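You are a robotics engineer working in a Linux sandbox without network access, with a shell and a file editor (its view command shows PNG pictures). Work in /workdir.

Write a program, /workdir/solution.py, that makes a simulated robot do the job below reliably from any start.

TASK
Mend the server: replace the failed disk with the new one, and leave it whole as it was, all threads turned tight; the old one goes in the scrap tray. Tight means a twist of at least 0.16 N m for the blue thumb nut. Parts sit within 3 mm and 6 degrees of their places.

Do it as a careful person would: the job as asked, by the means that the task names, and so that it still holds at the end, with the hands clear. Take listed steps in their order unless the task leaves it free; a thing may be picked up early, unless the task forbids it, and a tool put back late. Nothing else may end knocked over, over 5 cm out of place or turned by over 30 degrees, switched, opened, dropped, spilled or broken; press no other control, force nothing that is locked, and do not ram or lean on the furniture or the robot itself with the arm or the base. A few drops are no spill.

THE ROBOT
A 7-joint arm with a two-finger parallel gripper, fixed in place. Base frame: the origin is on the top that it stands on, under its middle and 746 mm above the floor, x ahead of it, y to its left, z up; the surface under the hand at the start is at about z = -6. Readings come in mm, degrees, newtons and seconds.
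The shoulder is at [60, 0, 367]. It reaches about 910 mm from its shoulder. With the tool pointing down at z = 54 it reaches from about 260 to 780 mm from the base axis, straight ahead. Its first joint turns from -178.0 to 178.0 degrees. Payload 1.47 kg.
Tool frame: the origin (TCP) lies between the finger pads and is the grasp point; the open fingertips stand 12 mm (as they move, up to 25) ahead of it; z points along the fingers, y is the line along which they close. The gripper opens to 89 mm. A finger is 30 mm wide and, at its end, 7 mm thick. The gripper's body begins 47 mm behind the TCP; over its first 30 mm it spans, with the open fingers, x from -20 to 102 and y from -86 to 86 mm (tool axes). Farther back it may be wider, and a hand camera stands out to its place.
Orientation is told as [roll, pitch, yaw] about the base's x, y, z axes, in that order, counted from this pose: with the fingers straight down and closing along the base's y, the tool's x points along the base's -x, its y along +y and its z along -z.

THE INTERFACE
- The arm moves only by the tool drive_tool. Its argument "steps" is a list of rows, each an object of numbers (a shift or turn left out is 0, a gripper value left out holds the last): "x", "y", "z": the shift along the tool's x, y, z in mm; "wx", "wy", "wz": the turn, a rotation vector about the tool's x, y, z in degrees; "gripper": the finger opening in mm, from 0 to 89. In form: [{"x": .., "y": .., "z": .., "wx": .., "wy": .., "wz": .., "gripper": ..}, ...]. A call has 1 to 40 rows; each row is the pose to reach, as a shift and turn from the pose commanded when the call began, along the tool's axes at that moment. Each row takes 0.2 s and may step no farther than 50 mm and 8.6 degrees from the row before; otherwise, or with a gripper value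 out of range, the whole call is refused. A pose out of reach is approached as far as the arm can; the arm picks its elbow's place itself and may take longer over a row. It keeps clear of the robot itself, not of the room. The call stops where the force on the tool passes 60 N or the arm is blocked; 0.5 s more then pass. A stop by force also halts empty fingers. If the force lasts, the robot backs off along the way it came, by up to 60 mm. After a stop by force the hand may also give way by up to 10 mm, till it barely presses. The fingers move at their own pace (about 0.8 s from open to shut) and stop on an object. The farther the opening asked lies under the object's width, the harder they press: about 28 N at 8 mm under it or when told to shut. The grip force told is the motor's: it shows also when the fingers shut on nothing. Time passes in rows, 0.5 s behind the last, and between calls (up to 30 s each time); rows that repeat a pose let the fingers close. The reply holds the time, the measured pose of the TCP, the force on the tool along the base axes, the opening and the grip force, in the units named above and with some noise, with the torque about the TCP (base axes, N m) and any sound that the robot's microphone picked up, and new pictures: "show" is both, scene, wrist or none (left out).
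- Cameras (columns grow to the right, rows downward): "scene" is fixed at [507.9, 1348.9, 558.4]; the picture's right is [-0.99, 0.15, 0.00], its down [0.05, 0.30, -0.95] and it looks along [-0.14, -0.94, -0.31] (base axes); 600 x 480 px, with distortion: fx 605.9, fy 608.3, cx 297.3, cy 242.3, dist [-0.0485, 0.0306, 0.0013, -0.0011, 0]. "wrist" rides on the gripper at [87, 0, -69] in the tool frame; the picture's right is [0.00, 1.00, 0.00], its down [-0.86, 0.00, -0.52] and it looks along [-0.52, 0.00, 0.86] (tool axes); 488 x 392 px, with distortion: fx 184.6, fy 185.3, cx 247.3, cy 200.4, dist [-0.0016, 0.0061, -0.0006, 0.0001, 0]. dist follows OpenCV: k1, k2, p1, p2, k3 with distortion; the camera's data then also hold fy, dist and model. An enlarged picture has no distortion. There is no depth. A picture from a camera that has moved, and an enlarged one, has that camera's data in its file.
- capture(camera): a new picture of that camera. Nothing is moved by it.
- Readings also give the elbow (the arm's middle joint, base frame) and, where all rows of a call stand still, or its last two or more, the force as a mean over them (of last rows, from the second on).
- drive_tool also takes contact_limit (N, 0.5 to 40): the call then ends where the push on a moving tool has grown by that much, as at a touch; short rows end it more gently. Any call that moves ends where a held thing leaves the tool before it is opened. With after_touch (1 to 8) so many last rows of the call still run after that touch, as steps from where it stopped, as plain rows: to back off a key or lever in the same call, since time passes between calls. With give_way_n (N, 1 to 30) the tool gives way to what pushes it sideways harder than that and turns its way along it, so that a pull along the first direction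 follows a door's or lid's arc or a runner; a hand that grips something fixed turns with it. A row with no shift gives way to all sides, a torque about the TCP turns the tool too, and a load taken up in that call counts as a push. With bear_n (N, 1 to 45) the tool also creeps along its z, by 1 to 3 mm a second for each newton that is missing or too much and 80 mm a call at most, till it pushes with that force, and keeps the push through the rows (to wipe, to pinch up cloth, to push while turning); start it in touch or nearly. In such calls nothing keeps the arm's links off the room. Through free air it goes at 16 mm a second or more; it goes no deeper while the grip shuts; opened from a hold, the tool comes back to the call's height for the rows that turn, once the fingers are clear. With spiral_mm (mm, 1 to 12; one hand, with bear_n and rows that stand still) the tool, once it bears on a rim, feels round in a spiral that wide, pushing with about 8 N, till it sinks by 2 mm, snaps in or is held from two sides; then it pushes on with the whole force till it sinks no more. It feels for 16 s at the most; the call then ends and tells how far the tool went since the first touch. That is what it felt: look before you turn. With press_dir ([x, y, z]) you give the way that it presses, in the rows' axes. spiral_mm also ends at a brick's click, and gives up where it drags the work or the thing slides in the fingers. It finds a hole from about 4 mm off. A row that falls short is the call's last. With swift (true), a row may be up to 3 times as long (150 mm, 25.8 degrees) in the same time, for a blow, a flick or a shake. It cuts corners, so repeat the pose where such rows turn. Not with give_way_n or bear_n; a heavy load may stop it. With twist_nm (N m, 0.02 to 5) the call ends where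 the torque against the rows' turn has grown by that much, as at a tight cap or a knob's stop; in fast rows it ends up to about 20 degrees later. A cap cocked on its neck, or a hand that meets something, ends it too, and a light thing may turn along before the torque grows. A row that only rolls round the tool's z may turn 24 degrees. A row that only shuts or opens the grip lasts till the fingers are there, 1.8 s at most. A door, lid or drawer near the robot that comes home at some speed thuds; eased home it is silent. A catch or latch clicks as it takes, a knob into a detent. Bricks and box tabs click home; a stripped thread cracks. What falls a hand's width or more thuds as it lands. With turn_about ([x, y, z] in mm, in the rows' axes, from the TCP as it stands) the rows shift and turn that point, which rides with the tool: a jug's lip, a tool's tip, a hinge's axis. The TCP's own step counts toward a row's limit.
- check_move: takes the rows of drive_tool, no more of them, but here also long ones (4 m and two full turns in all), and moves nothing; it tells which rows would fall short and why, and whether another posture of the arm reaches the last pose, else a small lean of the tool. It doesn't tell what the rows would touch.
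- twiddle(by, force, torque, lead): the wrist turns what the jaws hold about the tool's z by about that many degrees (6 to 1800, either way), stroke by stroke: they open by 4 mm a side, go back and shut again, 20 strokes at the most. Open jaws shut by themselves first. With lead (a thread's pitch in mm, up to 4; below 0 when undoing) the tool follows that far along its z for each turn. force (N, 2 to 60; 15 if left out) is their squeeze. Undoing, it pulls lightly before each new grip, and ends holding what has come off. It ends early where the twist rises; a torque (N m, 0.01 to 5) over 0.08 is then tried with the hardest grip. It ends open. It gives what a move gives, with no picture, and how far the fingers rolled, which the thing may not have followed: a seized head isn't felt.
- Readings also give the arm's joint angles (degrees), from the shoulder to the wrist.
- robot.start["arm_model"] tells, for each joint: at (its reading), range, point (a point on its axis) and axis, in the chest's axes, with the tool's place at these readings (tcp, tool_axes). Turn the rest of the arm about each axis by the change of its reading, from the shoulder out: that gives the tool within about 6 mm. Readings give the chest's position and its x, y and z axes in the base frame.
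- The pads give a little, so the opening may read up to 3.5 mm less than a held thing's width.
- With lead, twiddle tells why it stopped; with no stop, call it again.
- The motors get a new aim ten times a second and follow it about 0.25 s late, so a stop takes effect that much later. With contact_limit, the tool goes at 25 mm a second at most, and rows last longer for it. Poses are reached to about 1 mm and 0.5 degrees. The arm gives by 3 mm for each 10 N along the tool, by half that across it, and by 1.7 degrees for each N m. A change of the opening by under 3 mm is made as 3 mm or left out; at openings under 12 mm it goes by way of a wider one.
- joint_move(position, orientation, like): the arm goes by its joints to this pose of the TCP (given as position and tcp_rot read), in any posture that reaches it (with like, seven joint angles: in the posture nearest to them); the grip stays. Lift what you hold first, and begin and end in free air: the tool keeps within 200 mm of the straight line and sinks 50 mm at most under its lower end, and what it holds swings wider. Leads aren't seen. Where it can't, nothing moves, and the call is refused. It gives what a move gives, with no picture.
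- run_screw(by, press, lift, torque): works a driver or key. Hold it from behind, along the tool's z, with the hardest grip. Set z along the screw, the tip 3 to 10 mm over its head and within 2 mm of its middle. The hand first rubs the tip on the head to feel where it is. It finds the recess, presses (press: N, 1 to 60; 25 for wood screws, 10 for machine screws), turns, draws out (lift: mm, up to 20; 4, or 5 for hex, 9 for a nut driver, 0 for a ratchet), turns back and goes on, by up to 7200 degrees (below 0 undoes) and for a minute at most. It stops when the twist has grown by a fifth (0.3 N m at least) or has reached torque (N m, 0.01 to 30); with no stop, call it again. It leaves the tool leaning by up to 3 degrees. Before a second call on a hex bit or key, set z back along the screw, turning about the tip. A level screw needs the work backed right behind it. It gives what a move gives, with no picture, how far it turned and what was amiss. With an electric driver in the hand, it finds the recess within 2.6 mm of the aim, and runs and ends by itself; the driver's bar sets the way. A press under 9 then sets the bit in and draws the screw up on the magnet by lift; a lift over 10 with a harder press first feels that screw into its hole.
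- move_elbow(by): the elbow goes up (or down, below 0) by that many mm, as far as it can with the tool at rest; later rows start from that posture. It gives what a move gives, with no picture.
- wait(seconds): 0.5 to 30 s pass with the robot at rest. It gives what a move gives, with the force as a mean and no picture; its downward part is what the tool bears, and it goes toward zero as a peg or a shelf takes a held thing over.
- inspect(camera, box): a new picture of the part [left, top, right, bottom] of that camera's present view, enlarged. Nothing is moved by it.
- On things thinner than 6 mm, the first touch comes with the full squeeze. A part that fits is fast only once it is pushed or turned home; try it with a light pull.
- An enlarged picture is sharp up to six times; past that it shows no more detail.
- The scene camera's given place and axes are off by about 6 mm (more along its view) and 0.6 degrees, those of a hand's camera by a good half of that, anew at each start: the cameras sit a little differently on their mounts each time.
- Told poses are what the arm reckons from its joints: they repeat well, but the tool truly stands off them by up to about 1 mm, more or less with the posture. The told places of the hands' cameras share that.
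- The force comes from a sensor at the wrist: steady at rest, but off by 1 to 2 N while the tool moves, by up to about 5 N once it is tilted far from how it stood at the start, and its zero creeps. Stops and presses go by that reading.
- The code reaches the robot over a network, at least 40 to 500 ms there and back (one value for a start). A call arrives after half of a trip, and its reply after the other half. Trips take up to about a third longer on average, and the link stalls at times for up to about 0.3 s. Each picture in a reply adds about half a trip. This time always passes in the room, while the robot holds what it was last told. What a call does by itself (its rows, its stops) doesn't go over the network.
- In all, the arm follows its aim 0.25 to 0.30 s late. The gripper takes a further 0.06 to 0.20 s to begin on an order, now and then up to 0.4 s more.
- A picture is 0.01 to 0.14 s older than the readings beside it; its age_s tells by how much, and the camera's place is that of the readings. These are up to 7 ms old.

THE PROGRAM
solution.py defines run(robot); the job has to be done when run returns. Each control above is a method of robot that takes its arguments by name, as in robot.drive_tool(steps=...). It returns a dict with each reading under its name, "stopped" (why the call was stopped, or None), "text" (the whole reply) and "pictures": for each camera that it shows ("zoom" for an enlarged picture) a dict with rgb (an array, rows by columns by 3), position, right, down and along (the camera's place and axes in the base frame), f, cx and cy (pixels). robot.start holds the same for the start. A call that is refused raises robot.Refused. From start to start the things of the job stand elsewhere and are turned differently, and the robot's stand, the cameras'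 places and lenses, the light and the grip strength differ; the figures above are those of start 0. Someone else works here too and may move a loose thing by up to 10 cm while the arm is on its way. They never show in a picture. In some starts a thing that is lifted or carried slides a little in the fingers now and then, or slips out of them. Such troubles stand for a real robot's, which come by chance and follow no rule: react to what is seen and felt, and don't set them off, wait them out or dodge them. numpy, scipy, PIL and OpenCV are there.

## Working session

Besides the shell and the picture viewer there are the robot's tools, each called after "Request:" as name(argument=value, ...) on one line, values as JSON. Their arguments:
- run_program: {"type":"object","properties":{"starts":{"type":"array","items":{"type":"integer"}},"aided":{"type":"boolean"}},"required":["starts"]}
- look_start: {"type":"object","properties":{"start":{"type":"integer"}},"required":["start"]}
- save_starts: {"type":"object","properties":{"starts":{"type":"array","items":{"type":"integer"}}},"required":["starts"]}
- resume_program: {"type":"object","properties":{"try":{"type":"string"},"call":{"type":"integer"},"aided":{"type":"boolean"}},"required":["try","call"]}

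Start 0 reads:
time_s: 0.0
position: [353.6, 364.9, 411.9]
tcp_rot: [0.0, 0.0, 0.0]
force: [-0.1, 0.1, 0.0]
torque: [-0.01, -0.01, 0.0]
grip_width: 88.8
finger_force: 0.0
joint angles: [43.8, -2.2, 7.3, 105.5, 0.3, 76.7, -129.0]
elbow: [85.0, 32.9, 662.0]
chest position: [0.1, -0.0, 366.8]
chest axes: [[1.0, -0.0002, 0.0], [0.0002, 1.0, 0.0], [0.0, 0.0, 1.0]]
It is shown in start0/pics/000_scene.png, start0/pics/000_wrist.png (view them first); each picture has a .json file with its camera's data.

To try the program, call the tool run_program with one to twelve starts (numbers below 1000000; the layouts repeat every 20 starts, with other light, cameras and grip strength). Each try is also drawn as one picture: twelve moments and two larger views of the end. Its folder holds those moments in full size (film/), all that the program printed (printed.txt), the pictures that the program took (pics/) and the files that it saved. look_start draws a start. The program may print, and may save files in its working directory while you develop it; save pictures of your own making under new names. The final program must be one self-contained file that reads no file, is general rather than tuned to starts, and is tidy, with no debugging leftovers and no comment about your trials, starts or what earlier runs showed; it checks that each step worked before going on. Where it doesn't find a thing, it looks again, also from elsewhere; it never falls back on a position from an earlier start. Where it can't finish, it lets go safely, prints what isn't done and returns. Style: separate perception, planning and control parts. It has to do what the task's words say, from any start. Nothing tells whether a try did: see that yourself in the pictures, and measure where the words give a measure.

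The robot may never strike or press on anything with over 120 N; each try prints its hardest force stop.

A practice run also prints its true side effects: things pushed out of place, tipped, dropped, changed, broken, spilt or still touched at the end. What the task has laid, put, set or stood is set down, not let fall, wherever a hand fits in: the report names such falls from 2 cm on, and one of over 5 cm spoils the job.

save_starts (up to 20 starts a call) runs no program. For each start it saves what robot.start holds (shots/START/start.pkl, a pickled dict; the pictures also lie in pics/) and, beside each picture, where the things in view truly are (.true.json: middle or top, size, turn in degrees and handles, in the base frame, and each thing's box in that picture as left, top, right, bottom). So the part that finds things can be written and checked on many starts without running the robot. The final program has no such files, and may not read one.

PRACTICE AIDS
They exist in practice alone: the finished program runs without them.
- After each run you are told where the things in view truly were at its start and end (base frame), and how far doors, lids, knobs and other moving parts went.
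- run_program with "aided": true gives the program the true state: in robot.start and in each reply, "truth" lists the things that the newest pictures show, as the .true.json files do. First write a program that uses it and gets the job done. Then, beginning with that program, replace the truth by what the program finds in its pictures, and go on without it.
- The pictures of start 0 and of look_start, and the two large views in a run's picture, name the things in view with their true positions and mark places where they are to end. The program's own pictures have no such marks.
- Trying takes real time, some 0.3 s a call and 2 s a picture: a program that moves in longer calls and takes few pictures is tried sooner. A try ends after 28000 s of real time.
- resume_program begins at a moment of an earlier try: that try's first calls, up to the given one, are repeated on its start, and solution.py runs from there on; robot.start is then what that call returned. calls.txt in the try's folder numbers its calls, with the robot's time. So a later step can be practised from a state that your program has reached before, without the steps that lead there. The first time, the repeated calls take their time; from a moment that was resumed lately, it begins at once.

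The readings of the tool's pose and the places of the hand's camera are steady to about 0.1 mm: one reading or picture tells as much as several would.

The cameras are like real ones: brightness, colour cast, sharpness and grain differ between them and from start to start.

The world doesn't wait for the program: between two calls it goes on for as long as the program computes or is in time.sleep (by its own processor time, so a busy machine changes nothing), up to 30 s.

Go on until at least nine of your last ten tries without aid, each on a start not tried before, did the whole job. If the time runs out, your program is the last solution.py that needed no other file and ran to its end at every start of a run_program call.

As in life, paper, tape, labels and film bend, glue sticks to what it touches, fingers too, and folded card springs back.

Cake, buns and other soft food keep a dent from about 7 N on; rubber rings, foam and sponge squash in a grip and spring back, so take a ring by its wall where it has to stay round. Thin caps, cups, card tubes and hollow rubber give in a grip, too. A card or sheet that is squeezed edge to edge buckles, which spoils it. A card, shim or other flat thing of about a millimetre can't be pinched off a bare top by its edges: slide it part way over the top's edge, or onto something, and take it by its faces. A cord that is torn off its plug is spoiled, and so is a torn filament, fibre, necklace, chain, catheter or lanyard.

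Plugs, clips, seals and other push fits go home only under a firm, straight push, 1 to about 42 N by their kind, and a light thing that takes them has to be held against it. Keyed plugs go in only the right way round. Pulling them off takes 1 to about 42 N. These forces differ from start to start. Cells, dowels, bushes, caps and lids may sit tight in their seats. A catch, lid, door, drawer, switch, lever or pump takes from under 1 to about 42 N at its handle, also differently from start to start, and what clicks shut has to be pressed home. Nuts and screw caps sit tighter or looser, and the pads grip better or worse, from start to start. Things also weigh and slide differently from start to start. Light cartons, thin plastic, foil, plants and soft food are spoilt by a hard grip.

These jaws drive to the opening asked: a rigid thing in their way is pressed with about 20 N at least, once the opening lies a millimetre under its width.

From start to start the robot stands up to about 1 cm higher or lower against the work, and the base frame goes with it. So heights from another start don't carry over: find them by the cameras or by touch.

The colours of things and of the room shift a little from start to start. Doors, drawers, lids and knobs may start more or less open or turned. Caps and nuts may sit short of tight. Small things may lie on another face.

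```bash
cd /workdir; ls -laR . | head -50; cat start0/pics/*.json; nproc; free -g; python3 -c "import cv2, numpy, scipy; print(cv2.__version__, numpy.__version__, scipy.__version__)"
```

```text
.:
total 16
drwxr-xr-x  4 agent agent 4096 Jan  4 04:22 .
drwxr-xr-x 22 root  root  4096 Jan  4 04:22 ..
drwxr-xr-x  2 agent agent 4096 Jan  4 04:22 pics
drwxr-xr-x  3 agent agent 4096 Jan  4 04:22 start0

./pics:
total 8
drwxr-xr-x 2 agent agent 4096 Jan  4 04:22 .
drwxr-xr-x 4 agent agent 4096 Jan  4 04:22 ..

./start0:
total 12
drwxr-xr-x 3 agent agent 4096 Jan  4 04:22 .
drwxr-xr-x 4 agent agent 4096 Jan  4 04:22 ..
drwxr-xr-x 2 agent agent 4096 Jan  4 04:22 pics

./start0/pics:
total 680
drwxr-xr-x 2 agent agent   4096 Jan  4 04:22 .
drwxr-xr-x 3 agent agent   4096 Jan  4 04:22 ..
-rw-r--r-- 1 agent agent    275 Jan  1  1970 000_scene.json
-rw-r--r-- 1 agent agent 408681 Jan  1  1970 000_scene.png
-rw-r--r-- 1 agent agent    272 Jan  1  1970 000_wrist.json
-rw-r--r-- 1 agent agent 269342 Jan  1  1970 000_wrist.png
{"position": [507.9, 1348.9, 558.4], "right": [-0.9889, 0.1489, 0.0], "down": [0.0454, 0.3017, -0.9523], "along": [-0.1418, -0.9417, -0.3051], "f": 605.9, "cx": 297.3, "cy": 242.3, "fy": 608.3, "dist": [-0.0485, 0.0306, 0.0013, -0.0011, 0], "model": "radial", "age_s": 0.051}{"position": [266.9, 364.3, 482.1], "right": [0.001, 1.0, -0.0003], "down": [0.8557, -0.0008, 0.5176], "along": [0.5176, -0.0008, -0.8557], "f": 184.6, "cx": 247.3, "cy": 200.4, "fy": 185.3, "dist": [-0.0016, 0.0061, -0.0006, 0.0001, 0], "model": "radial", "age_s": 0.056}2
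               total        used        free      shared  buff/cache   available
Mem:               3           0           3           0           0           3
Swap:              0           0           0
4.12.0 2.3.5 1.16.1
```

View /workdir/start0/pics/000_scene.png

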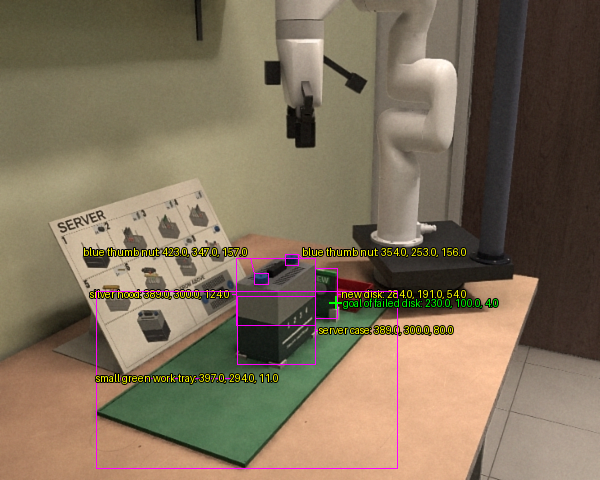

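View /workdir/start0/pics/000_wrist.png

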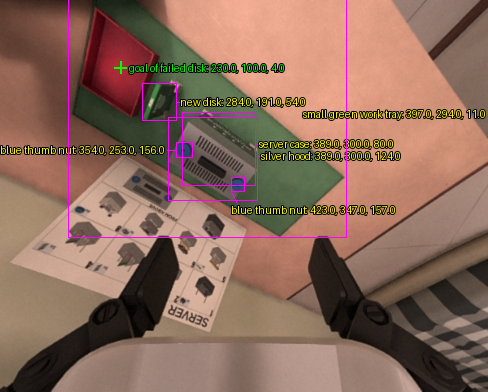

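Request:
save_starts(starts=[0,1,2,3,4,5,6,7,8,9,10,11,12,13,14,15,16,17,18,19])

```text
shots/0: start.pkl, pics/000_scene.true.json, pics/000_wrist.true.json
shots/1: start.pkl, pics/000_scene.true.json, pics/000_wrist.true.json
shots/2: start.pkl, pics/000_scene.true.json, pics/000_wrist.true.json
shots/3: start.pkl, pics/000_scene.true.json, pics/000_wrist.true.json
shots/4: start.pkl, pics/000_scene.true.json, pics/000_wrist.true.json
shots/5: start.pkl, pics/000_scene.true.json, pics/000_wrist.true.json
shots/6: start.pkl, pics/000_scene.true.json, pics/000_wrist.true.json
shots/7: start.pkl, pics/000_scene.true.json, pics/000_wrist.true.json
shots/8: start.pkl, pics/000_scene.true.json, pics/000_wrist.true.json
shots/9: start.pkl, pics/000_scene.true.json, pics/000_wrist.true.json
shots/10: start.pkl, pics/000_scene.true.json, pics/000_wrist.true.json
shots/11: start.pkl, pics/000_scene.true.json, pics/000_wrist.true.json
shots/12: start.pkl, pics/000_scene.true.json, pics/000_wrist.true.json
shots/13: start.pkl, pics/000_scene.true.json, pics/000_wrist.true.json
shots/14: start.pkl, pics/000_scene.true.json, pics/000_wrist.true.json
shots/15: start.pkl, pics/000_scene.true.json, pics/000_wrist.true.json
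shots/16: start.pkl, pics/000_scene.true.json, pics/000_wrist.true.json
shots/17: start.pkl, pics/000_scene.true.json, pics/000_wrist.true.json
shots/18: start.pkl, pics/000_scene.true.json, pics/000_wrist.true.json
shots/19: start.pkl, pics/000_scene.true.json, pics/000_wrist.true.json
```

Request:
look_start(start=1)

```text
time_s: 0.0
position: [465.6, -197.4, 363.3]
tcp_rot: [0.0, 0.0, 0.0]
force: [0.1, 0.2, 0.0]
torque: [-0.02, 0.02, 0.0]
grip_width: 88.8
finger_force: 0.1
joint angles: [-34.0, -4.8, 7.7, 116.2, 0.7, 68.6, 153.5]
elbow: [87.1, -9.0, 663.1]
chest position: [0.0, -0.3, 367.0]
chest axes: [[1.0, 0.0004, 0.0], [-0.0004, 1.0, 0.0], [0.0, 0.0, 1.0]]
pictures: runs/002_start1/pics/000_scene.png, runs/002_start1/pics/000_wrist.png
```

```bash
cd /workdir; cat shots/0/pics/000_scene.true.json; echo; cat shots/0/pics/000_wrist.true.json; echo; python3 -c "
import pickle
s=pickle.load(open('shots/0/start.pkl','rb'))
for k,v in s.items():
    if k=='pictures':
        for c,p in v.items(): print(c,{a:(b.shape if a=='rgb' else b) for a,b in p.items()})
    else: print(k,v)
"; ls shots/0/pics
```

```text
{"time_s": 0.0, "things": [{"name": "silver hood", "centre": [389.0, 300.0, 124.0], "size": [148.0, 86.0, 81.0], "yaw": -126.0, "tilt": 0, "foot_top_z": [84.0, 165.0], "box": [236, 258, 315, 325]}, {"name": "new disk", "centre": [284.0, 191.0, 54.0], "size": [7.0, 70.0, 108.0], "yaw": -126.0, "tilt": 0, "foot_top_z": [0.0, 108.0], "box": [315, 268, 337, 318]}, {"name": "blue thumb nut", "centre": [423.0, 347.0, 157.0], "size": [25.0, 25.0, 14.0], "yaw": 155.0, "tilt": 0, "foot_top_z": [150.0, 164.0], "box": [254, 273, 268, 284]}, {"name": "blue thumb nut", "centre": [354.0, 253.0, 156.0], "size": [25.0, 25.0, 14.0], "yaw": -91.0, "tilt": 0, "foot_top_z": [149.0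, 163.0], "box": [285, 254, 298, 265]}, {"name": "scrap tray", "top": [230.0, 100.0, 4.0], "size": [98.0, 132.0], "yaw": -126.0}, {"name": "server case", "centre": [389.0, 300.0, 80.0], "size": [148.0, 86.0, 160.0], "yaw": -126.0, "tilt": 0, "foot_top_z": [0.0, 160.0], "box": [237, 296, 315, 364]}, {"name": "small green work tray", "centre": [397.0, 294.0, 11.0], "size": [660.0, 280.0, 34.0], "yaw": -126.0, "tilt": 0, "foot_top_z": [-6.0, 28.0], "box": [96, 291, 397, 468]}]}
{"time_s": 0.0, "things": [{"name": "silver hood", "centre": [389.0, 300.0, 124.0], "size": [148.0, 86.0, 81.0], "yaw": -126.0, "tilt": 0, "foot_top_z": [84.0, 165.0], "box": [168, 117, 257, 200]}, {"name": "new disk", "centre": [284.0, 191.0, 54.0], "size": [7.0, 70.0, 108.0], "yaw": -126.0, "tilt": 0, "foot_top_z": [0.0, 108.0], "box": [142, 83, 176, 120]}, {"name": "blue thumb nut", "centre": [423.0, 347.0, 157.0], "size": [25.0, 25.0, 14.0], "yaw": 155.0, "tilt": 0, "foot_top_z": [150.0, 164.0], "box": [231, 177, 244, 191]}, {"name": "blue thumb nut", "centre": [354.0, 253.0, 156.0], "size": [25.0, 25.0, 14.0], "yaw": -91.0, "tilt": 0, "foot_top_z": [149.0, 163.0], "box": [176, 142, 192, 157]}, {"name": "scrap tray", "top": [230.0, 100.0, 4.0], "size": [98.0, 132.0], "yaw": -126.0}, {"name": "server case", "centre": [389.0, 300.0, 80.0], "size": [148.0, 86.0, 160.0], "yaw": -126.0, "tilt": 0, "foot_top_z": [0.0, 160.0], "box": [182, 112, 255, 185]}, {"name": "small green work tray", "centre": [397.0, 294.0, 11.0], "size": [660.0, 280.0, 34.0], "yaw": -126.0, "tilt": 0, "foot_top_z": [-6.0, 28.0], "box": [68, -3, 346, 237]}]}
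stopped None
text time_s: 0.0
position: [353.6, 364.9, 411.9]
tcp_rot: [0.0, 0.0, 0.0]
force: [-0.1, 0.1, 0.0]
torque: [-0.01, -0.01, 0.0]
grip_width: 88.8
finger_force: 0.0
joint angles: [43.8, -2.2, 7.3, 105.5, 0.3, 76.7, -129.0]
elbow: [85.0, 32.9, 662.0]
chest position: [0.1, -0.0, 366.8]
chest axes: [[1.0, -0.0002, 0.0], [0.0002, 1.0, 0.0], [0.0, 0.0, 1.0]]
time_s 0.0
position [353.6, 364.9, 411.9]
tcp_rot [0.0, 0.0, 0.0]
force [-0.1, 0.1, 0.0]
torque [-0.01, -0.01, 0.0]
grip_width 88.8
finger_force 0.0
joint angles [43.8, -2.2, 7.3, 105.5, 0.3, 76.7, -129.0]
elbow [85.0, 32.9, 662.0]
chest position [0.1, -0.0, 366.8]
chest axes [[1.0, -0.0002, 0.0], [0.0002, 1.0, 0.0], [0.0, 0.0, 1.0]]
scene {'position': array([ 507.9, 1348.9,  558.4]), 'right': array([-0.9889,  0.1489,  0.    ]), 'down': array([ 0.0454,  0.3017, -0.9523]), 'along': array([-0.1418, -0.9417, -0.3051]), 'f': 605.9, 'cx': 297.3, 'cy': 242.3, 'fy': 608.3, 'dist': array([-0.0485,  0.0306,  0.0013, -0.0011,  0.    ]), 'model': 'radial', 'age_s': 0.051, 'rgb': (480, 600, 3)}
wrist {'position': array([266.9, 364.3, 482.1]), 'right': array([ 1.e-03,  1.e+00, -3.e-04]), 'down': array([ 8.557e-01, -8.000e-04,  5.176e-01]), 'along': array([ 5.176e-01, -8.000e-04, -8.557e-01]), 'f': 184.6, 'cx': 247.3, 'cy': 200.4, 'fy': 185.3, 'dist': array([-0.0016,  0.0061, -0.0006,  0.0001,  0.    ]), 'model': 'radial', 'age_s': 0.056, 'rgb': (392, 488, 3)}
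arm_model {'at': [43.76, -2.23, 7.27, 105.47, 0.32, 76.73, -129.02], 'range': [[-175.0, 175.0], [-116.0, 118.0], [-175.0, 175.0], [-3.0, 181.0], [-175.0, 175.0], [-95.0, 178.0], [-175.0, 175.0]], 'point': [[60.0, 0.0, 0.0], [60.0, 0.0, 0.0], [51.8, -7.9, 292.8], [84.8, 32.9, 294.8], [305.7, 305.9, 291.7], [305.7, 305.9, 291.7], [353.5, 364.9, 194.8]], 'axis': [[0.0, 0.0, 1.0], [-0.6916, 0.7223, 0.0], [-0.0281, -0.0269, 0.9992], [-0.7774, 0.629, -0.0049], [0.6132, 0.7559, -0.2293], [-0.7766, 0.63, 0.0004], [-0.0002, 0.0005, -1.0]], 'slides': [False, False, False, False, False, False, False], 'tcp': [353.5, 365.0, 45.0], 'tool_axes': [[-1.0, 0.0006, 0.0002], [0.0006, 1.0, 0.0005], [-0.0002, 0.0005, -1.0]]}
000_scene.json
000_scene.png
000_scene.true.json
000_wrist.json
000_wrist.png
000_wrist.true.json
```

View /workdir/runs/002_start1/pics/000_scene.png

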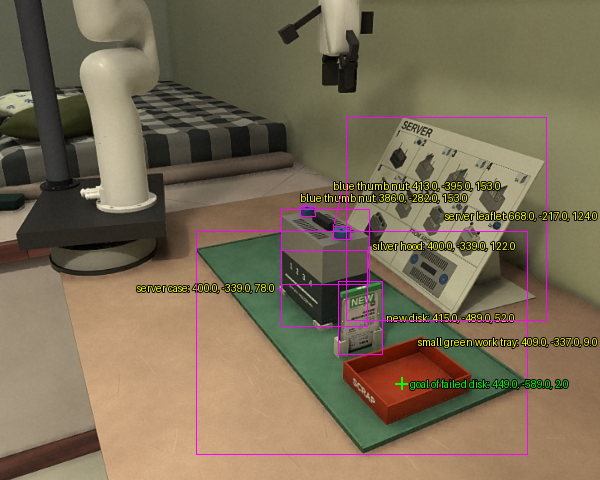

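View /workdir/runs/002_start1/pics/000_wrist.png

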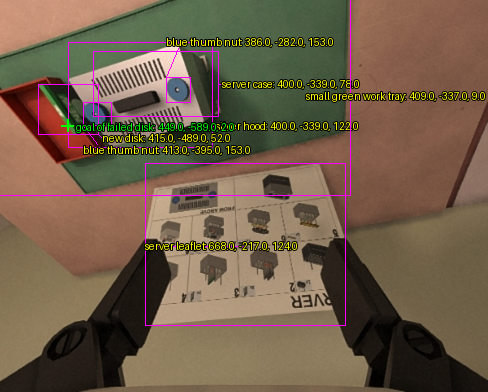

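```bash
cd /workdir; cat > survey.py <<'E'
import pickle, json, numpy as np, cv2
for cam in ['scene','wrist']:
  for part in range(2):
    ims=[]
    for i in range(part*10,part*10+10):
        s=pickle.load(open(f'shots/{i}/start.pkl','rb'))
        im=cv2.resize(s['pictures'][cam]['rgb'][:,:,::-1],(488,392)).copy()
        cv2.putText(im,str(i),(5,25),0,1,(0,255,255),2)
        ims.append(im)
    ims+= [np.zeros_like(im)]*2
    cv2.imwrite(f'pics/m_{cam}{part}.png',np.vstack([np.hstack(ims[r*4:r*4+4]) for r in range(3)]))
for i in range(20):
    s=pickle.load(open(f'shots/{i}/start.pkl','rb'))
    T={}
    for cam in ['scene','wrist']:
        for t in json.load(open(f'shots/{i}/pics/000_{cam}.true.json'))['things']:
            T[(t['name'],tuple(t.get('centre',t.get('top'))))]=t
    print(i,s['position'],s['tcp_rot'],s['joint angles'],s['pictures']['scene']['position'],s['pictures']['scene']['f'],s['pictures']['wrist']['f'],s['pictures']['wrist']['rgb'].shape)
    case=[t for t in T.values() if t['name']=='server case'][0]
    a=np.radians(case['yaw']);R=np.array([[np.cos(a),np.sin(a),0],[-np.sin(a),np.cos(a),0],[0,0,1]])
    c=np.array(case['centre']);c[2]=case['foot_top_z'][0]
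    print('   case',case['centre'],case['size'],case['yaw'], 'r',np.hypot(*c[:2]).round(),'robot in case frame',(R@(-c)).round())
    for (n,p),t in sorted(T.items()):
        if n!='server case': print('     ',n,(R@(np.array(p)-c)).round(),t['size'],(t['yaw']-case['yaw']+180)%360-180)
E
python3 survey.py
```

```text
0 [353.6, 364.9, 411.9] [0.0, 0.0, 0.0] [43.8, -2.2, 7.3, 105.5, 0.3, 76.7, -129.0] [ 507.9 1348.9  558.4] 605.9 184.6 (392, 488, 3)
   case [389.0, 300.0, 80.0] [148.0, 86.0, 160.0] -126.0 r 491.0 robot in case frame [ 471. -138.    0.]
      blue thumb nut [ 59.  -1. 156.] [25.0, 25.0, 14.0] 35.0
      blue thumb nut [-58.  -0. 157.] [25.0, 25.0, 14.0] -79.0
      new disk [150. -21.  54.] [7.0, 70.0, 108.0] 0.0
      scrap tray [255. -11.   4.] [98.0, 132.0] 0.0
      silver hood [  0.   0. 124.] [148.0, 86.0, 81.0] 0.0
      small green work tray [ 0. 10. 11.] [660.0, 280.0, 34.0] 0.0
1 [465.6, -197.4, 363.3] [0.0, 0.0, 0.0] [-34.0, -4.8, 7.7, 116.2, 0.7, 68.6, 153.5] [  152.2 -1138.3   487.2] 535.1 184.6 (392, 488, 3)
   case [400.0, -339.0, 78.0] [148.0, 86.0, 160.0] -77.0 r 524.0 robot in case frame [-420. -313.    2.]
      blue thumb nut [-59.  -1. 155.] [25.0, 25.0, 14.0] 0.0
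      blue thumb nut [ 57.   0. 155.] [25.0, 25.0, 14.0] 0.0
      new disk [150. -19.  54.] [7.0, 70.0, 108.0] 0.0
      scrap tray [255.  -8.   4.] [98.0, 132.0] 0.0
      server leaflet [-59. 289. 126.] [420.0, 193.0, 265.0] -4.0
      silver hood [  0.   0. 124.] [148.0, 86.0, 81.0] 0.0
      small green work tray [ 0.  9. 11.] [660.0, 280.0, 34.0] 0.0
2 [362.1, -288.0, 388.7] [0.0, 0.0, 0.0] [-39.3, -11.8, -3.9, 119.3, -0.8, 72.5, 137.1] [1060.9  304.5  537.4] 555.7 184.6 (392, 488, 3)
   case [501.0, -157.0, 85.0] [148.0, 86.0, 160.0] -179.0 r 525.0 robot in case frame [ 498. -166.   -5.]
      blue thumb nut [ 58.  -0. 157.] [25.0, 25.0, 14.0] 80.0
      blue thumb nut [-58.   1. 157.] [25.0, 25.0, 14.0] -179.0
      new disk [150. -21.  54.] [7.0, 70.0, 108.0] 0.0
      scrap tray [255. -11.   4.] [98.0, 132.0] 0.0
      scrap tray [255. -11.  15.] [106.0, 140.0, 30.0] 0.0
      server leaflet [-59. 278. 127.] [420.0, 193.0, 265.0] 3.0
      silver hood [  0.   0. 125.] [148.0, 86.0, 81.0] 0.0
      small green work tray [ 0. 10. 11.] [660.0, 280.0, 34.0] 0.0
3 [388.6, -1.7, 417.7] [0.1, 0.0, -0.1] [74.8, -54.8, -46.7, 126.3, -36.7, 96.3, -141.3] [1108.8  157.2  528.5] 558.3 184.6 (392, 488, 3)
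   case [488.0, -177.0, 83.0] [148.0, 86.0, 160.0] 175.0 r 519.0 robot in case frame [ 502. -134.   -3.]
      blue thumb nut [ 58.   0. 156.] [25.0, 25.0, 14.0] 0.0
      blue thumb nut [-58.   1. 156.] [25.0, 25.0, 14.0] 0.0
      new disk [149. -20.  54.] [7.0, 70.0, 108.0] 0.0
      scrap tray [255. -11.   4.] [98.0, 132.0] 0.0
      silver hood [  0.   0. 124.] [148.0, 86.0, 81.0] 0.0
4 [269.9, -391.3, 414.5] [0.0, 0.0, 0.1] [-64.4, -6.9, 2.4, 110.1, 0.3, 76.8, 117.9] [  553.2 -1131.6   439.1] 528.6 184.6 (392, 488, 3)
   case [401.0, -303.0, 83.0] [148.0, 86.0, 160.0] -59.0 r 503.0 robot in case frame [-466. -188.   -3.]
      blue thumb nut [-57.  -0. 156.] [25.0, 25.0, 14.0] 0.0
      blue thumb nut [ 58.  -0. 156.] [25.0, 25.0, 14.0] 0.0
      new disk [151. -19.  54.] [7.0, 70.0, 108.0] 0.0
      scrap tray [255.  -9.   4.] [98.0, 132.0] 0.0
      silver hood [  0.   0. 125.] [148.0, 86.0, 81.0] 0.0
      small green work tray [ 0. 10. 11.] [660.0, 280.0, 34.0] 0.0
5 [381.7, -87.1, 418.3] [0.0, 0.0, 0.0] [-86.9, -51.0, 46.5, 126.0, 34.3, 93.7, 129.1] [1057.7  446.4  349.3] 545.7 184.6 (392, 488, 3)
   case [538.0, -179.0, 80.0] [148.0, 86.0, 160.0] -171.0 r 567.0 robot in case frame [ 503. -261.    0.]
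      blue thumb nut [ 58.  -0. 157.] [25.0, 25.0, 14.0] -143.0
      blue thumb nut [-58.   0. 157.] [25.0, 25.0, 14.0] 61.0
      new disk [150. -21.  54.] [7.0, 70.0, 108.0] 0.0
      scrap tray [254. -11.   4.] [98.0, 132.0] 0.0
      scrap tray [254. -11.  15.] [106.0, 140.0, 30.0] 0.0
      silver hood [  0.   0. 125.] [148.0, 86.0, 81.0] 0.0
6 [448.4, 274.8, 376.9] [0.0, 0.0, 0.1] [28.3, -0.4, 6.9, 109.2, 0.0, 71.2, -144.8] [1207.1  202.5  432.8] 525.7 184.6 (392, 488, 3)Traceback (most recent call last):
  File "/workdir/survey.py", line 19, in <module>
    case=[t for t in T.values() if t['name']=='server case'][0]
         ~~~~~~~~~~~~~~~~~~~~~~~~~~~~~~~~~~~~~~~~~~~~~~~~~~~^^^
IndexError: list index out of range
```

```bash
cd /workdir; sed -i "s/t\['name'\]=='server case'\]\[0\]/t['name'] in('server case','silver hood')]; case=sorted(case,key=lambda t:t['name'])[0]/" survey.py; python3 survey.py | tail -n +49
```

```text
      scrap tray [254. -11.  15.] [106.0, 140.0, 30.0] 0.0
      silver hood [  0.   0. 125.] [148.0, 86.0, 81.0] 0.0
6 [448.4, 274.8, 376.9] [0.0, 0.0, 0.1] [28.3, -0.4, 6.9, 109.2, 0.0, 71.2, -144.8] [1207.1  202.5  432.8] 525.7 184.6 (392, 488, 3)
   case [492.0, -103.0, 126.0] [148.0, 86.0, 81.0] -177.0 r 503.0 robot in case frame [ 486. -129.  -85.]
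      blue thumb nut [58. -0. 73.] [25.0, 25.0, 14.0] -94.0
      blue thumb nut [-58.   0.  73.] [25.0, 25.0, 14.0] -76.0
      new disk [150. -21. -30.] [7.0, 70.0, 108.0] 0.0
      silver hood [ 0.  0. 41.] [148.0, 86.0, 81.0] 0.0
7 [416.6, -225.4, 420.2] [0.0, 0.0, 0.0] [-55.0, -12.0, 20.3, 113.5, 4.2, 77.8, 144.0] [   90.9 -1205.7   432.7] 524.8 184.6 (392, 488, 3)
   case [304.0, -399.0, 82.0] [148.0, 86.0, 160.0] -82.0 r 502.0 robot in case frame [-437. -246.   -2.]
      blue thumb nut [-58.   0. 156.] [25.0, 25.0, 14.0] 43.0
      blue thumb nut [ 59.  -0. 157.] [25.0, 25.0, 14.0] -24.0
      new disk [151. -19.  54.] [7.0, 70.0, 108.0] 0.0
      scrap tray [255.  -9.   4.] [98.0, 132.0] 0.0
      silver hood [  0.   0. 124.] [148.0, 86.0, 81.0] 0.0
8 [392.6, -278.6, 330.8] [0.0, 0.0, 0.0] [-45.5, -6.8, 5.3, 123.8, 0.8, 63.0, 139.5] [  339.7 -1097.4   512.9] 543.0 184.6 (392, 488, 3)
   case [436.0, -275.0, 82.0] [148.0, 86.0, 160.0] -59.0 r 515.0 robot in case frame [-460. -232.   -2.]
      blue thumb nut [-58.   0. 156.] [25.0, 25.0, 14.0] 0.0
      blue thumb nut [ 58.  -1. 156.] [25.0, 25.0, 14.0] 0.0
      new disk [150. -21.  54.] [7.0, 70.0, 108.0] 0.0
      scrap tray [254. -12.   4.] [98.0, 132.0] 0.0
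      scrap tray [254. -12.  15.] [106.0, 140.0, 30.0] 0.0
      server leaflet [-87. 306. 127.] [420.0, 193.0, 265.0] -2.0
      silver hood [  0.   0. 125.] [148.0, 86.0, 81.0] 0.0
      small green work tray [-0.  9. 11.] [660.0, 280.0, 34.0] 0.0
9 [379.0, 28.2, 431.0] [0.0, 0.0, -0.1] [79.1, -54.8, -44.5, 125.3, -35.3, 98.1, -136.1] [1020.6  133.8  419.9] 589.5 184.6 (392, 488, 3)
   case [395.0, -269.0, 130.0] [148.0, 86.0, 81.0] 180.0 r 478.0 robot in case frame [ 395. -269.  -89.]
      blue thumb nut [58. -1. 72.] [25.0, 25.0, 14.0] 90.0
      blue thumb nut [-58.  -0.  72.] [25.0, 25.0, 14.0] 0.0
      new disk [149. -22. -30.] [7.0, 70.0, 108.0] 0.0
      silver hood [ 0.  0. 41.] [148.0, 86.0, 81.0] 0.0
10 [434.5, 10.5, 347.9] [0.0, 0.0, 0.0] [80.0, -49.1, -59.7, 129.6, -41.1, 82.9, -142.1] [1168.4  557.7  518.1] 605.9 184.6 (392, 488, 3)
   case [497.0, -176.0, 79.0] [148.0, 86.0, 160.0] -173.0 r 527.0 robot in case frame [ 472. -235.    1.]
      blue thumb nut [ 57.   0. 157.] [25.0, 25.0, 14.0] -68.0
      blue thumb nut [-58.   0. 156.] [25.0, 25.0, 14.0] 0.0
      new disk [150. -20.  54.] [7.0, 70.0, 108.0] 0.0
      scrap tray [255. -10.   4.] [98.0, 132.0] 0.0
      scrap tray [255. -10.  15.] [106.0, 140.0, 30.0] 0.0
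      silver hood [  0.   0. 125.] [148.0, 86.0, 81.0] 0.0
      small green work tray [-1. 10. 11.] [660.0, 280.0, 34.0] 0.0
11 [363.9, -63.4, 418.5] [0.0, -0.1, 0.0] [65.7, -60.8, -44.8, 128.3, -38.7, 100.5, -148.5] [865.5 316.8 530.3] 547.3 184.6 (392, 488, 3)
   case [416.0, -225.0, 78.0] [148.0, 86.0, 160.0] -176.0 r 473.0 robot in case frame [ 399. -253.    2.]
      blue thumb nut [ 58.   1. 156.] [25.0, 25.0, 14.0] 0.0
      blue thumb nut [-58.   0. 156.] [25.0, 25.0, 14.0] 0.0
      new disk [150. -20.  54.] [7.0, 70.0, 108.0] 0.0
      scrap tray [255.  -9.   4.] [98.0, 132.0] 0.0
      silver hood [  0.   0. 125.] [148.0, 86.0, 81.0] 0.0
12 [471.6, 250.6, 394.4] [0.1, 0.1, -0.3] [25.0, 0.6, 6.4, 105.2, 0.1, 74.3, -148.4] [927.  527.2 531.9] 605.9 184.6 (392, 488, 3)
   case [513.0, -74.0, 124.0] [148.0, 86.0, 81.0] -172.0 r 518.0 robot in case frame [ 498. -145.  -84.]
      blue thumb nut [59. -0. 72.] [25.0, 25.0, 14.0] -92.0
      blue thumb nut [-58.  -1.  71.] [25.0, 25.0, 14.0] 122.0
      new disk [151. -20. -30.] [7.0, 70.0, 108.0] 0.0
      scrap tray [255. -10. -80.] [98.0, 132.0] 0.0
      silver hood [ 0.  0. 40.] [148.0, 86.0, 81.0] 0.0
13 [381.6, 120.6, 432.4] [0.0, 0.0, 0.0] [73.1, -36.1, -37.9, 123.7, -21.3, 86.5, -137.7] [1139.6   69.3  521.1] 548.3 184.6 (392, 488, 3)
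   case [357.0, 388.0, 130.0] [148.0, 86.0, 81.0] 11.0 r 527.0 robot in case frame [-424. -313.  -90.]
      blue thumb nut [-58.   0.  72.] [25.0, 25.0, 14.0] 83.0
      blue thumb nut [58. -0. 72.] [25.0, 25.0, 14.0] 141.0
      new disk [150. -20. -31.] [7.0, 70.0, 108.0] 0.0
      scrap tray [255. -10. -81.] [98.0, 132.0] 0.0
      silver hood [ 0.  0. 40.] [148.0, 86.0, 81.0] 0.0
14 [488.6, 56.6, 331.8] [0.0, -0.1, 0.0] [94.6, -37.7, -72.7, 121.7, -37.3, 74.8, -142.7] [ 261.4 -395.1  489. ] 605.9 184.6 (392, 488, 3)
   case [304.0, 370.0, 125.0] [148.0, 86.0, 81.0] 40.0 r 479.0 robot in case frame [-471.  -88.  -85.]
      blue thumb nut [-58.   1.  72.] [25.0, 25.0, 14.0] 34.0
      blue thumb nut [58.  1. 73.] [25.0, 25.0, 14.0] -9.0
      new disk [150. -19. -30.] [7.0, 70.0, 108.0] 0.0
      scrap tray [255.  -9. -80.] [98.0, 132.0] 0.0
      silver hood [ 0.  0. 40.] [148.0, 86.0, 81.0] 0.0
15 [294.3, -259.9, 416.7] [-0.1, 0.0, -0.1] [-54.6, -25.5, 5.3, 126.6, 2.3, 78.7, 129.8] [908.4 536.4 434.8] 572.5 184.6 (392, 488, 3)
   case [520.0, -34.0, 127.0] [148.0, 86.0, 81.0] -168.0 r 521.0 robot in case frame [ 502. -141.  -86.]
      blue thumb nut [57.  0. 72.] [25.0, 25.0, 14.0] 106.0
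      blue thumb nut [-58.  -1.  72.] [25.0, 25.0, 14.0] 0.0
      new disk [149. -18. -30.] [7.0, 70.0, 108.0] 0.0
      scrap tray [255.  -8. -80.] [98.0, 132.0] 0.0
      scrap tray [255.  -8. -69.] [106.0, 140.0, 30.0] 0.0
      server leaflet [ 35. 308.  43.] [420.0, 193.0, 265.0] 5.0
      silver hood [ 0.  0. 41.] [148.0, 86.0, 81.0] 0.0
16 [404.0, -45.3, 388.3] [-0.1, -0.1, 0.0] [70.8, -55.5, -52.1, 128.1, -40.8, 92.7, -147.7] [1233.6  596.1  641.5] 605.9 184.6 (392, 488, 3)
   case [480.0, -152.0, 83.0] [148.0, 86.0, 160.0] 178.0 r 503.0 robot in case frame [ 485. -135.   -2.]
      blue thumb nut [ 58.   0. 156.] [25.0, 25.0, 14.0] 0.0
      blue thumb nut [-58.   1. 156.] [25.0, 25.0, 14.0] 0.0
      new disk [150. -21.  54.] [7.0, 70.0, 108.0] 0.0
      scrap tray [256. -12.   4.] [98.0, 132.0] 0.0
      scrap tray [256. -12.  15.] [106.0, 140.0, 30.0] 0.0
      silver hood [  0.   0. 125.] [148.0, 86.0, 81.0] 0.0
      small green work tray [ 1. 10. 11.] [660.0, 280.0, 34.0] 0.0
17 [179.7, -370.5, 347.4] [-0.1, 0.2, 0.0] [-77.2, -16.2, 4.7, 130.2, 1.2, 65.9, 106.8] [1075.2   78.5  429.4] 565.6 184.6 (392, 488, 3)
   case [420.0, -272.0, 83.0] [148.0, 86.0, 160.0] 179.0 r 500.0 robot in case frame [ 425. -265.   -3.]
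      blue thumb nut [ 58.   0. 156.] [25.0, 25.0, 14.0] 0.0
      blue thumb nut [-58.  -1. 156.] [25.0, 25.0, 14.0] 0.0
      new disk [149. -19.  54.] [7.0, 70.0, 108.0] 0.0
      scrap tray [255.  -9.   4.] [98.0, 132.0] 0.0
      scrap tray [255.  -9.  15.] [106.0, 140.0, 30.0] 0.0
      server leaflet [-17. 313. 127.] [420.0, 193.0, 265.0] -3.0
      silver hood [  0.   0. 124.] [148.0, 86.0, 81.0] 0.0
      small green work tray [-0. 10. 11.] [660.0, 280.0, 34.0] 0.0
18 [238.7, -446.8, 340.1] [0.0, 0.0, 0.0] [-66.5, 1.8, -1.7, 112.7, 0.1, 65.5, 111.7] [ 886.2 -594.5  475.7] 582.7 184.6 (392, 488, 3)
   case [230.0, -405.0, 84.0] [148.0, 86.0, 160.0] 135.0 r 466.0 robot in case frame [ 449. -124.   -4.]
      blue thumb nut [ 58.  -1. 157.] [25.0, 25.0, 14.0] 114.0
      blue thumb nut [-58.  -0. 157.] [25.0, 25.0, 14.0] 58.0
      new disk [150. -21.  54.] [7.0, 70.0, 108.0] 0.0
      scrap tray [255. -13.   4.] [98.0, 132.0] 0.0
      scrap tray [255. -13.  15.] [106.0, 140.0, 30.0] 0.0
      server leaflet [ -1. 297. 127.] [420.0, 193.0, 265.0] 6.0
      silver hood [  0.   0. 125.] [148.0, 86.0, 81.0] 0.0
      small green work tray [-0. 10. 11.] [660.0, 280.0, 34.0] 0.0
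19 [246.4, 283.4, 347.7] [0.0, 0.0, 0.0] [49.1, -26.6, 6.6, 138.7, 3.2, 67.7, -126.3] [ 319.7 1314.8  488.6] 605.9 184.6 (392, 488, 3)
   case [431.0, 185.0, 82.0] [148.0, 86.0, 160.0] -122.0 r 469.0 robot in case frame [ 385. -267.   -2.]
      blue thumb nut [ 58.  -0. 156.] [25.0, 25.0, 14.0] 0.0
      blue thumb nut [-58.  -1. 156.] [25.0, 25.0, 14.0] 0.0
      new disk [150. -19.  54.] [7.0, 70.0, 108.0] 0.0
      scrap tray [255.  -9.   4.] [98.0, 132.0] 0.0
      silver hood [  0.   0. 124.] [148.0, 86.0, 81.0] 0.0
      small green work tray [ 0.  9. 11.] [660.0, 280.0, 34.0] 0.0
```

View /workdir/pics/m_scene0.png

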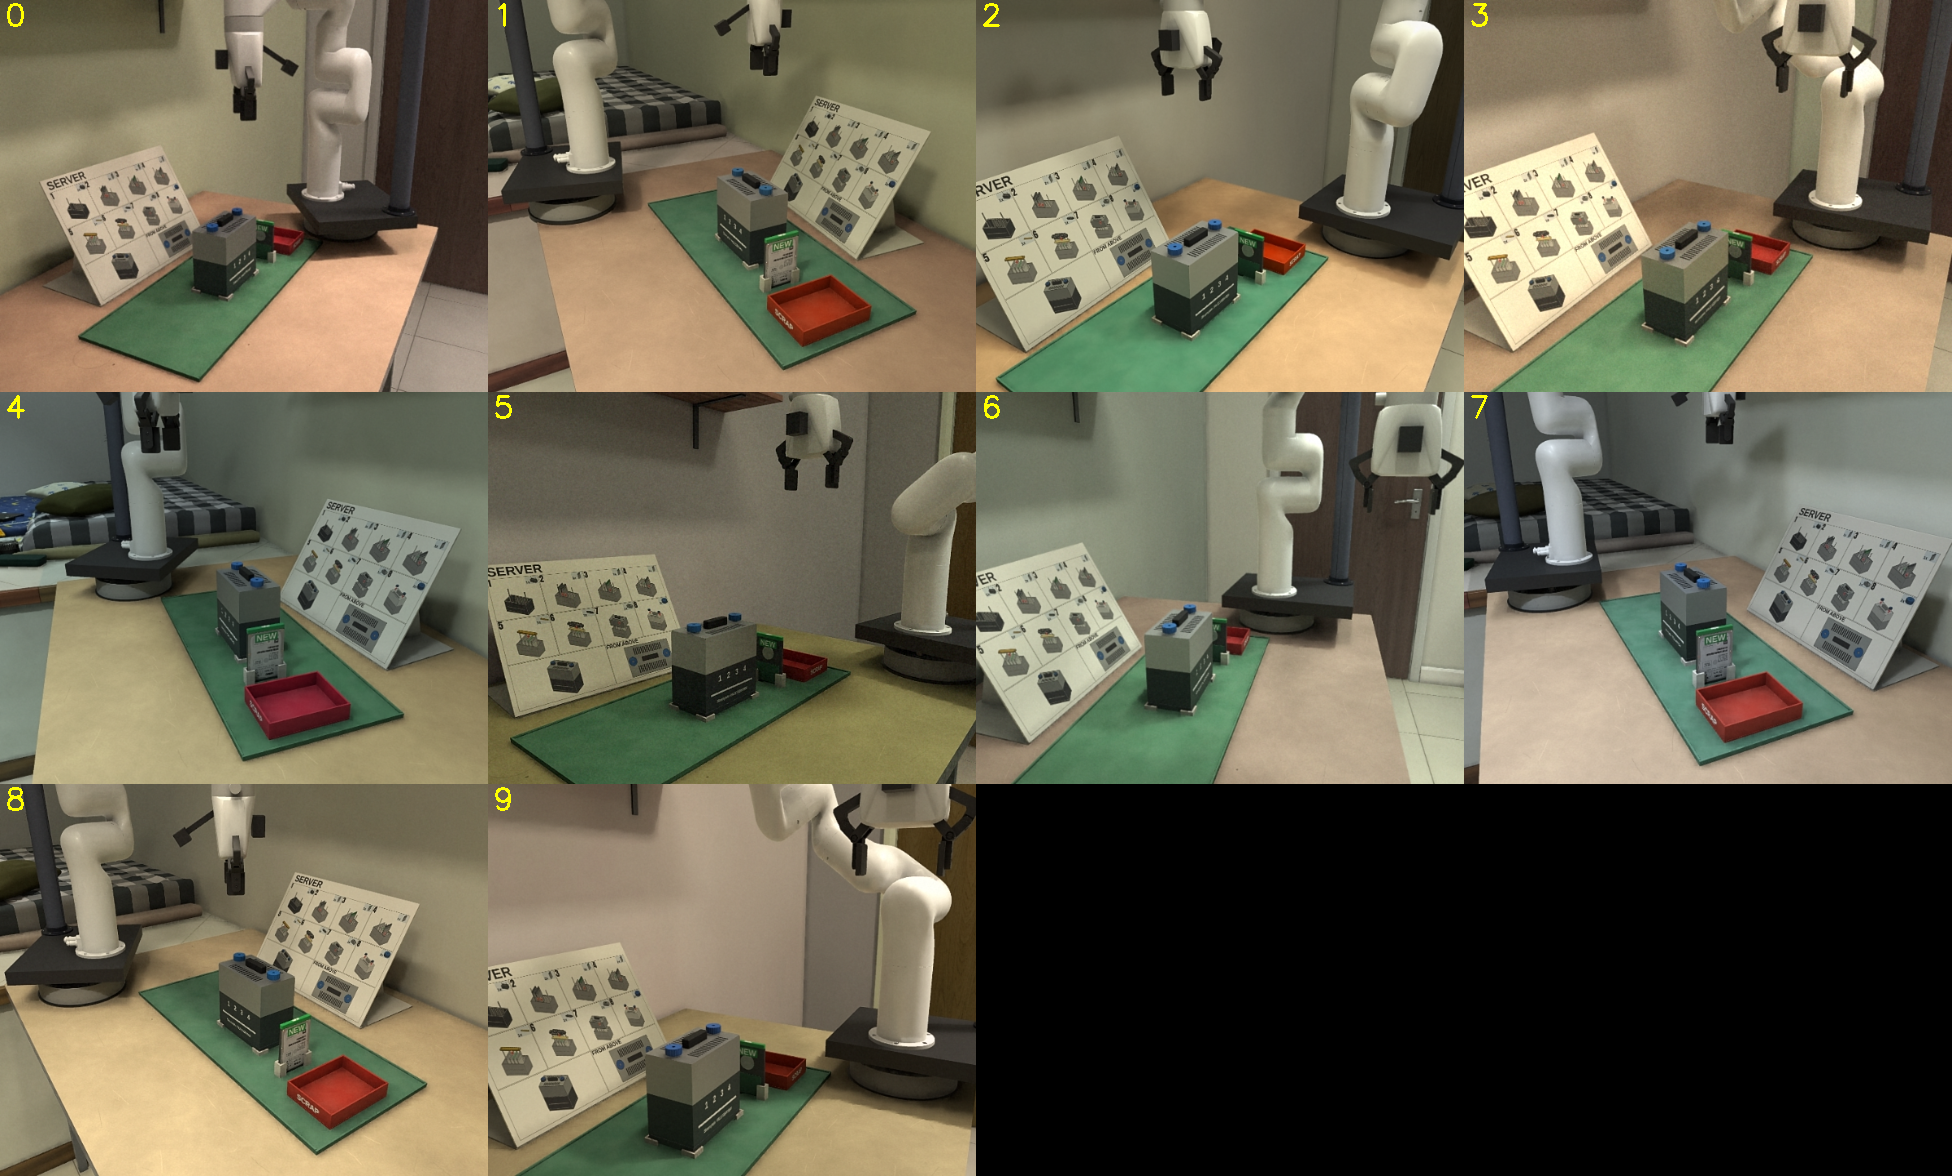

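View /workdir/pics/m_wrist0.png

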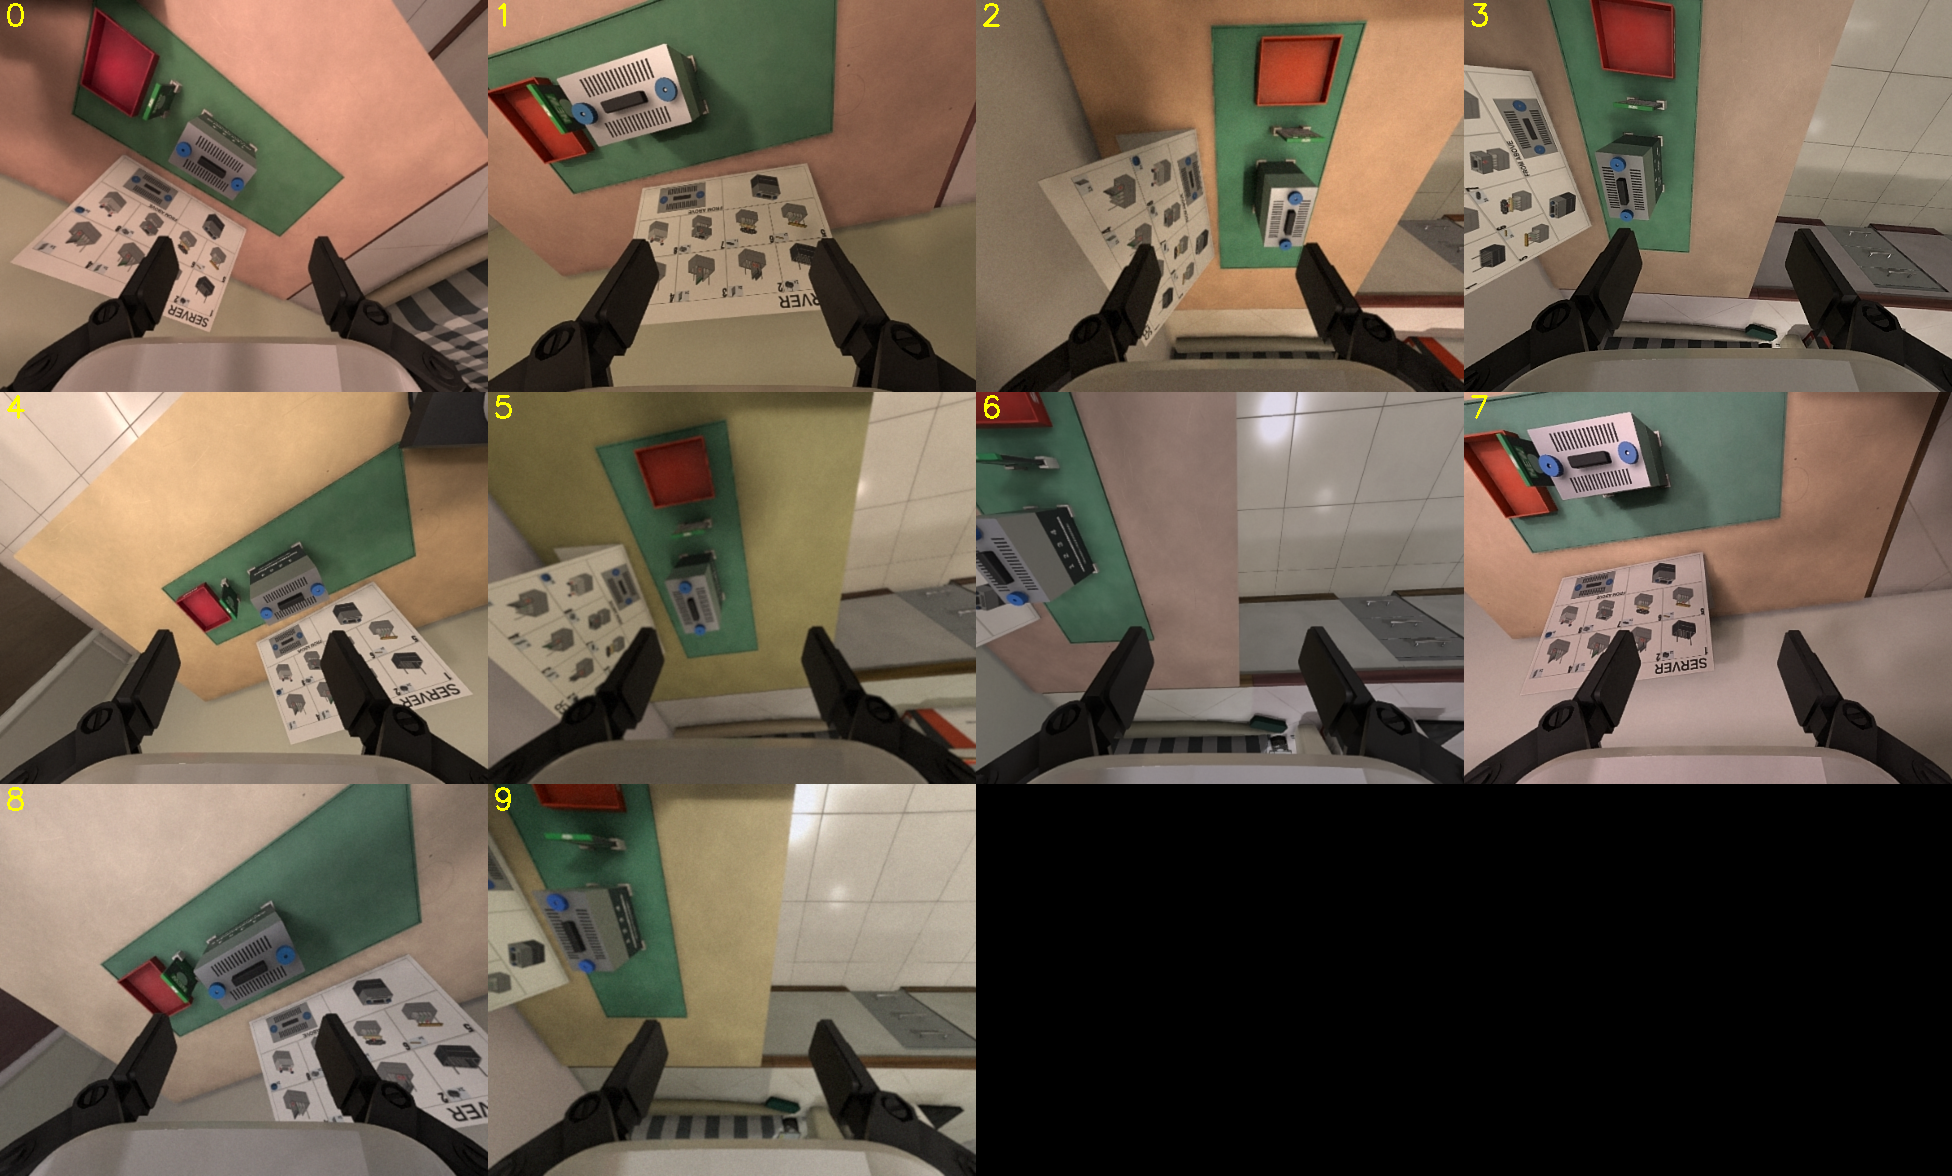

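```bash
cd /workdir; cat > solution.py <<'E'
def run(robot):
    for box in ([360,110,560,270],[365,115,465,195],[445,130,545,210],[355,170,455,250],[425,195,525,275],[350,215,470,311],[270,195,390,345],[325,270,405,360]):
        r=robot.inspect(camera='scene',box=box)
        p=r['pictures']['zoom']; print(p['rgb'].shape,{k:v for k,v in p.items() if k!='rgb'})
    print(r['text'])
    r=robot.inspect(camera='wrist',box=[130,160,350,330])
    p=r['pictures']['zoom']; print(p['rgb'].shape,{k:v for k,v in p.items() if k!='rgb'})
    r=robot.inspect(camera='wrist',box=[60,35,230,160])
    p=r['pictures']['zoom']; print(p['rgb'].shape,{k:v for k,v in p.items() if k!='rgb'})
    print(r['text'])
    print(robot.start.keys(), dir(robot))
E
```

```text
(no output)
```

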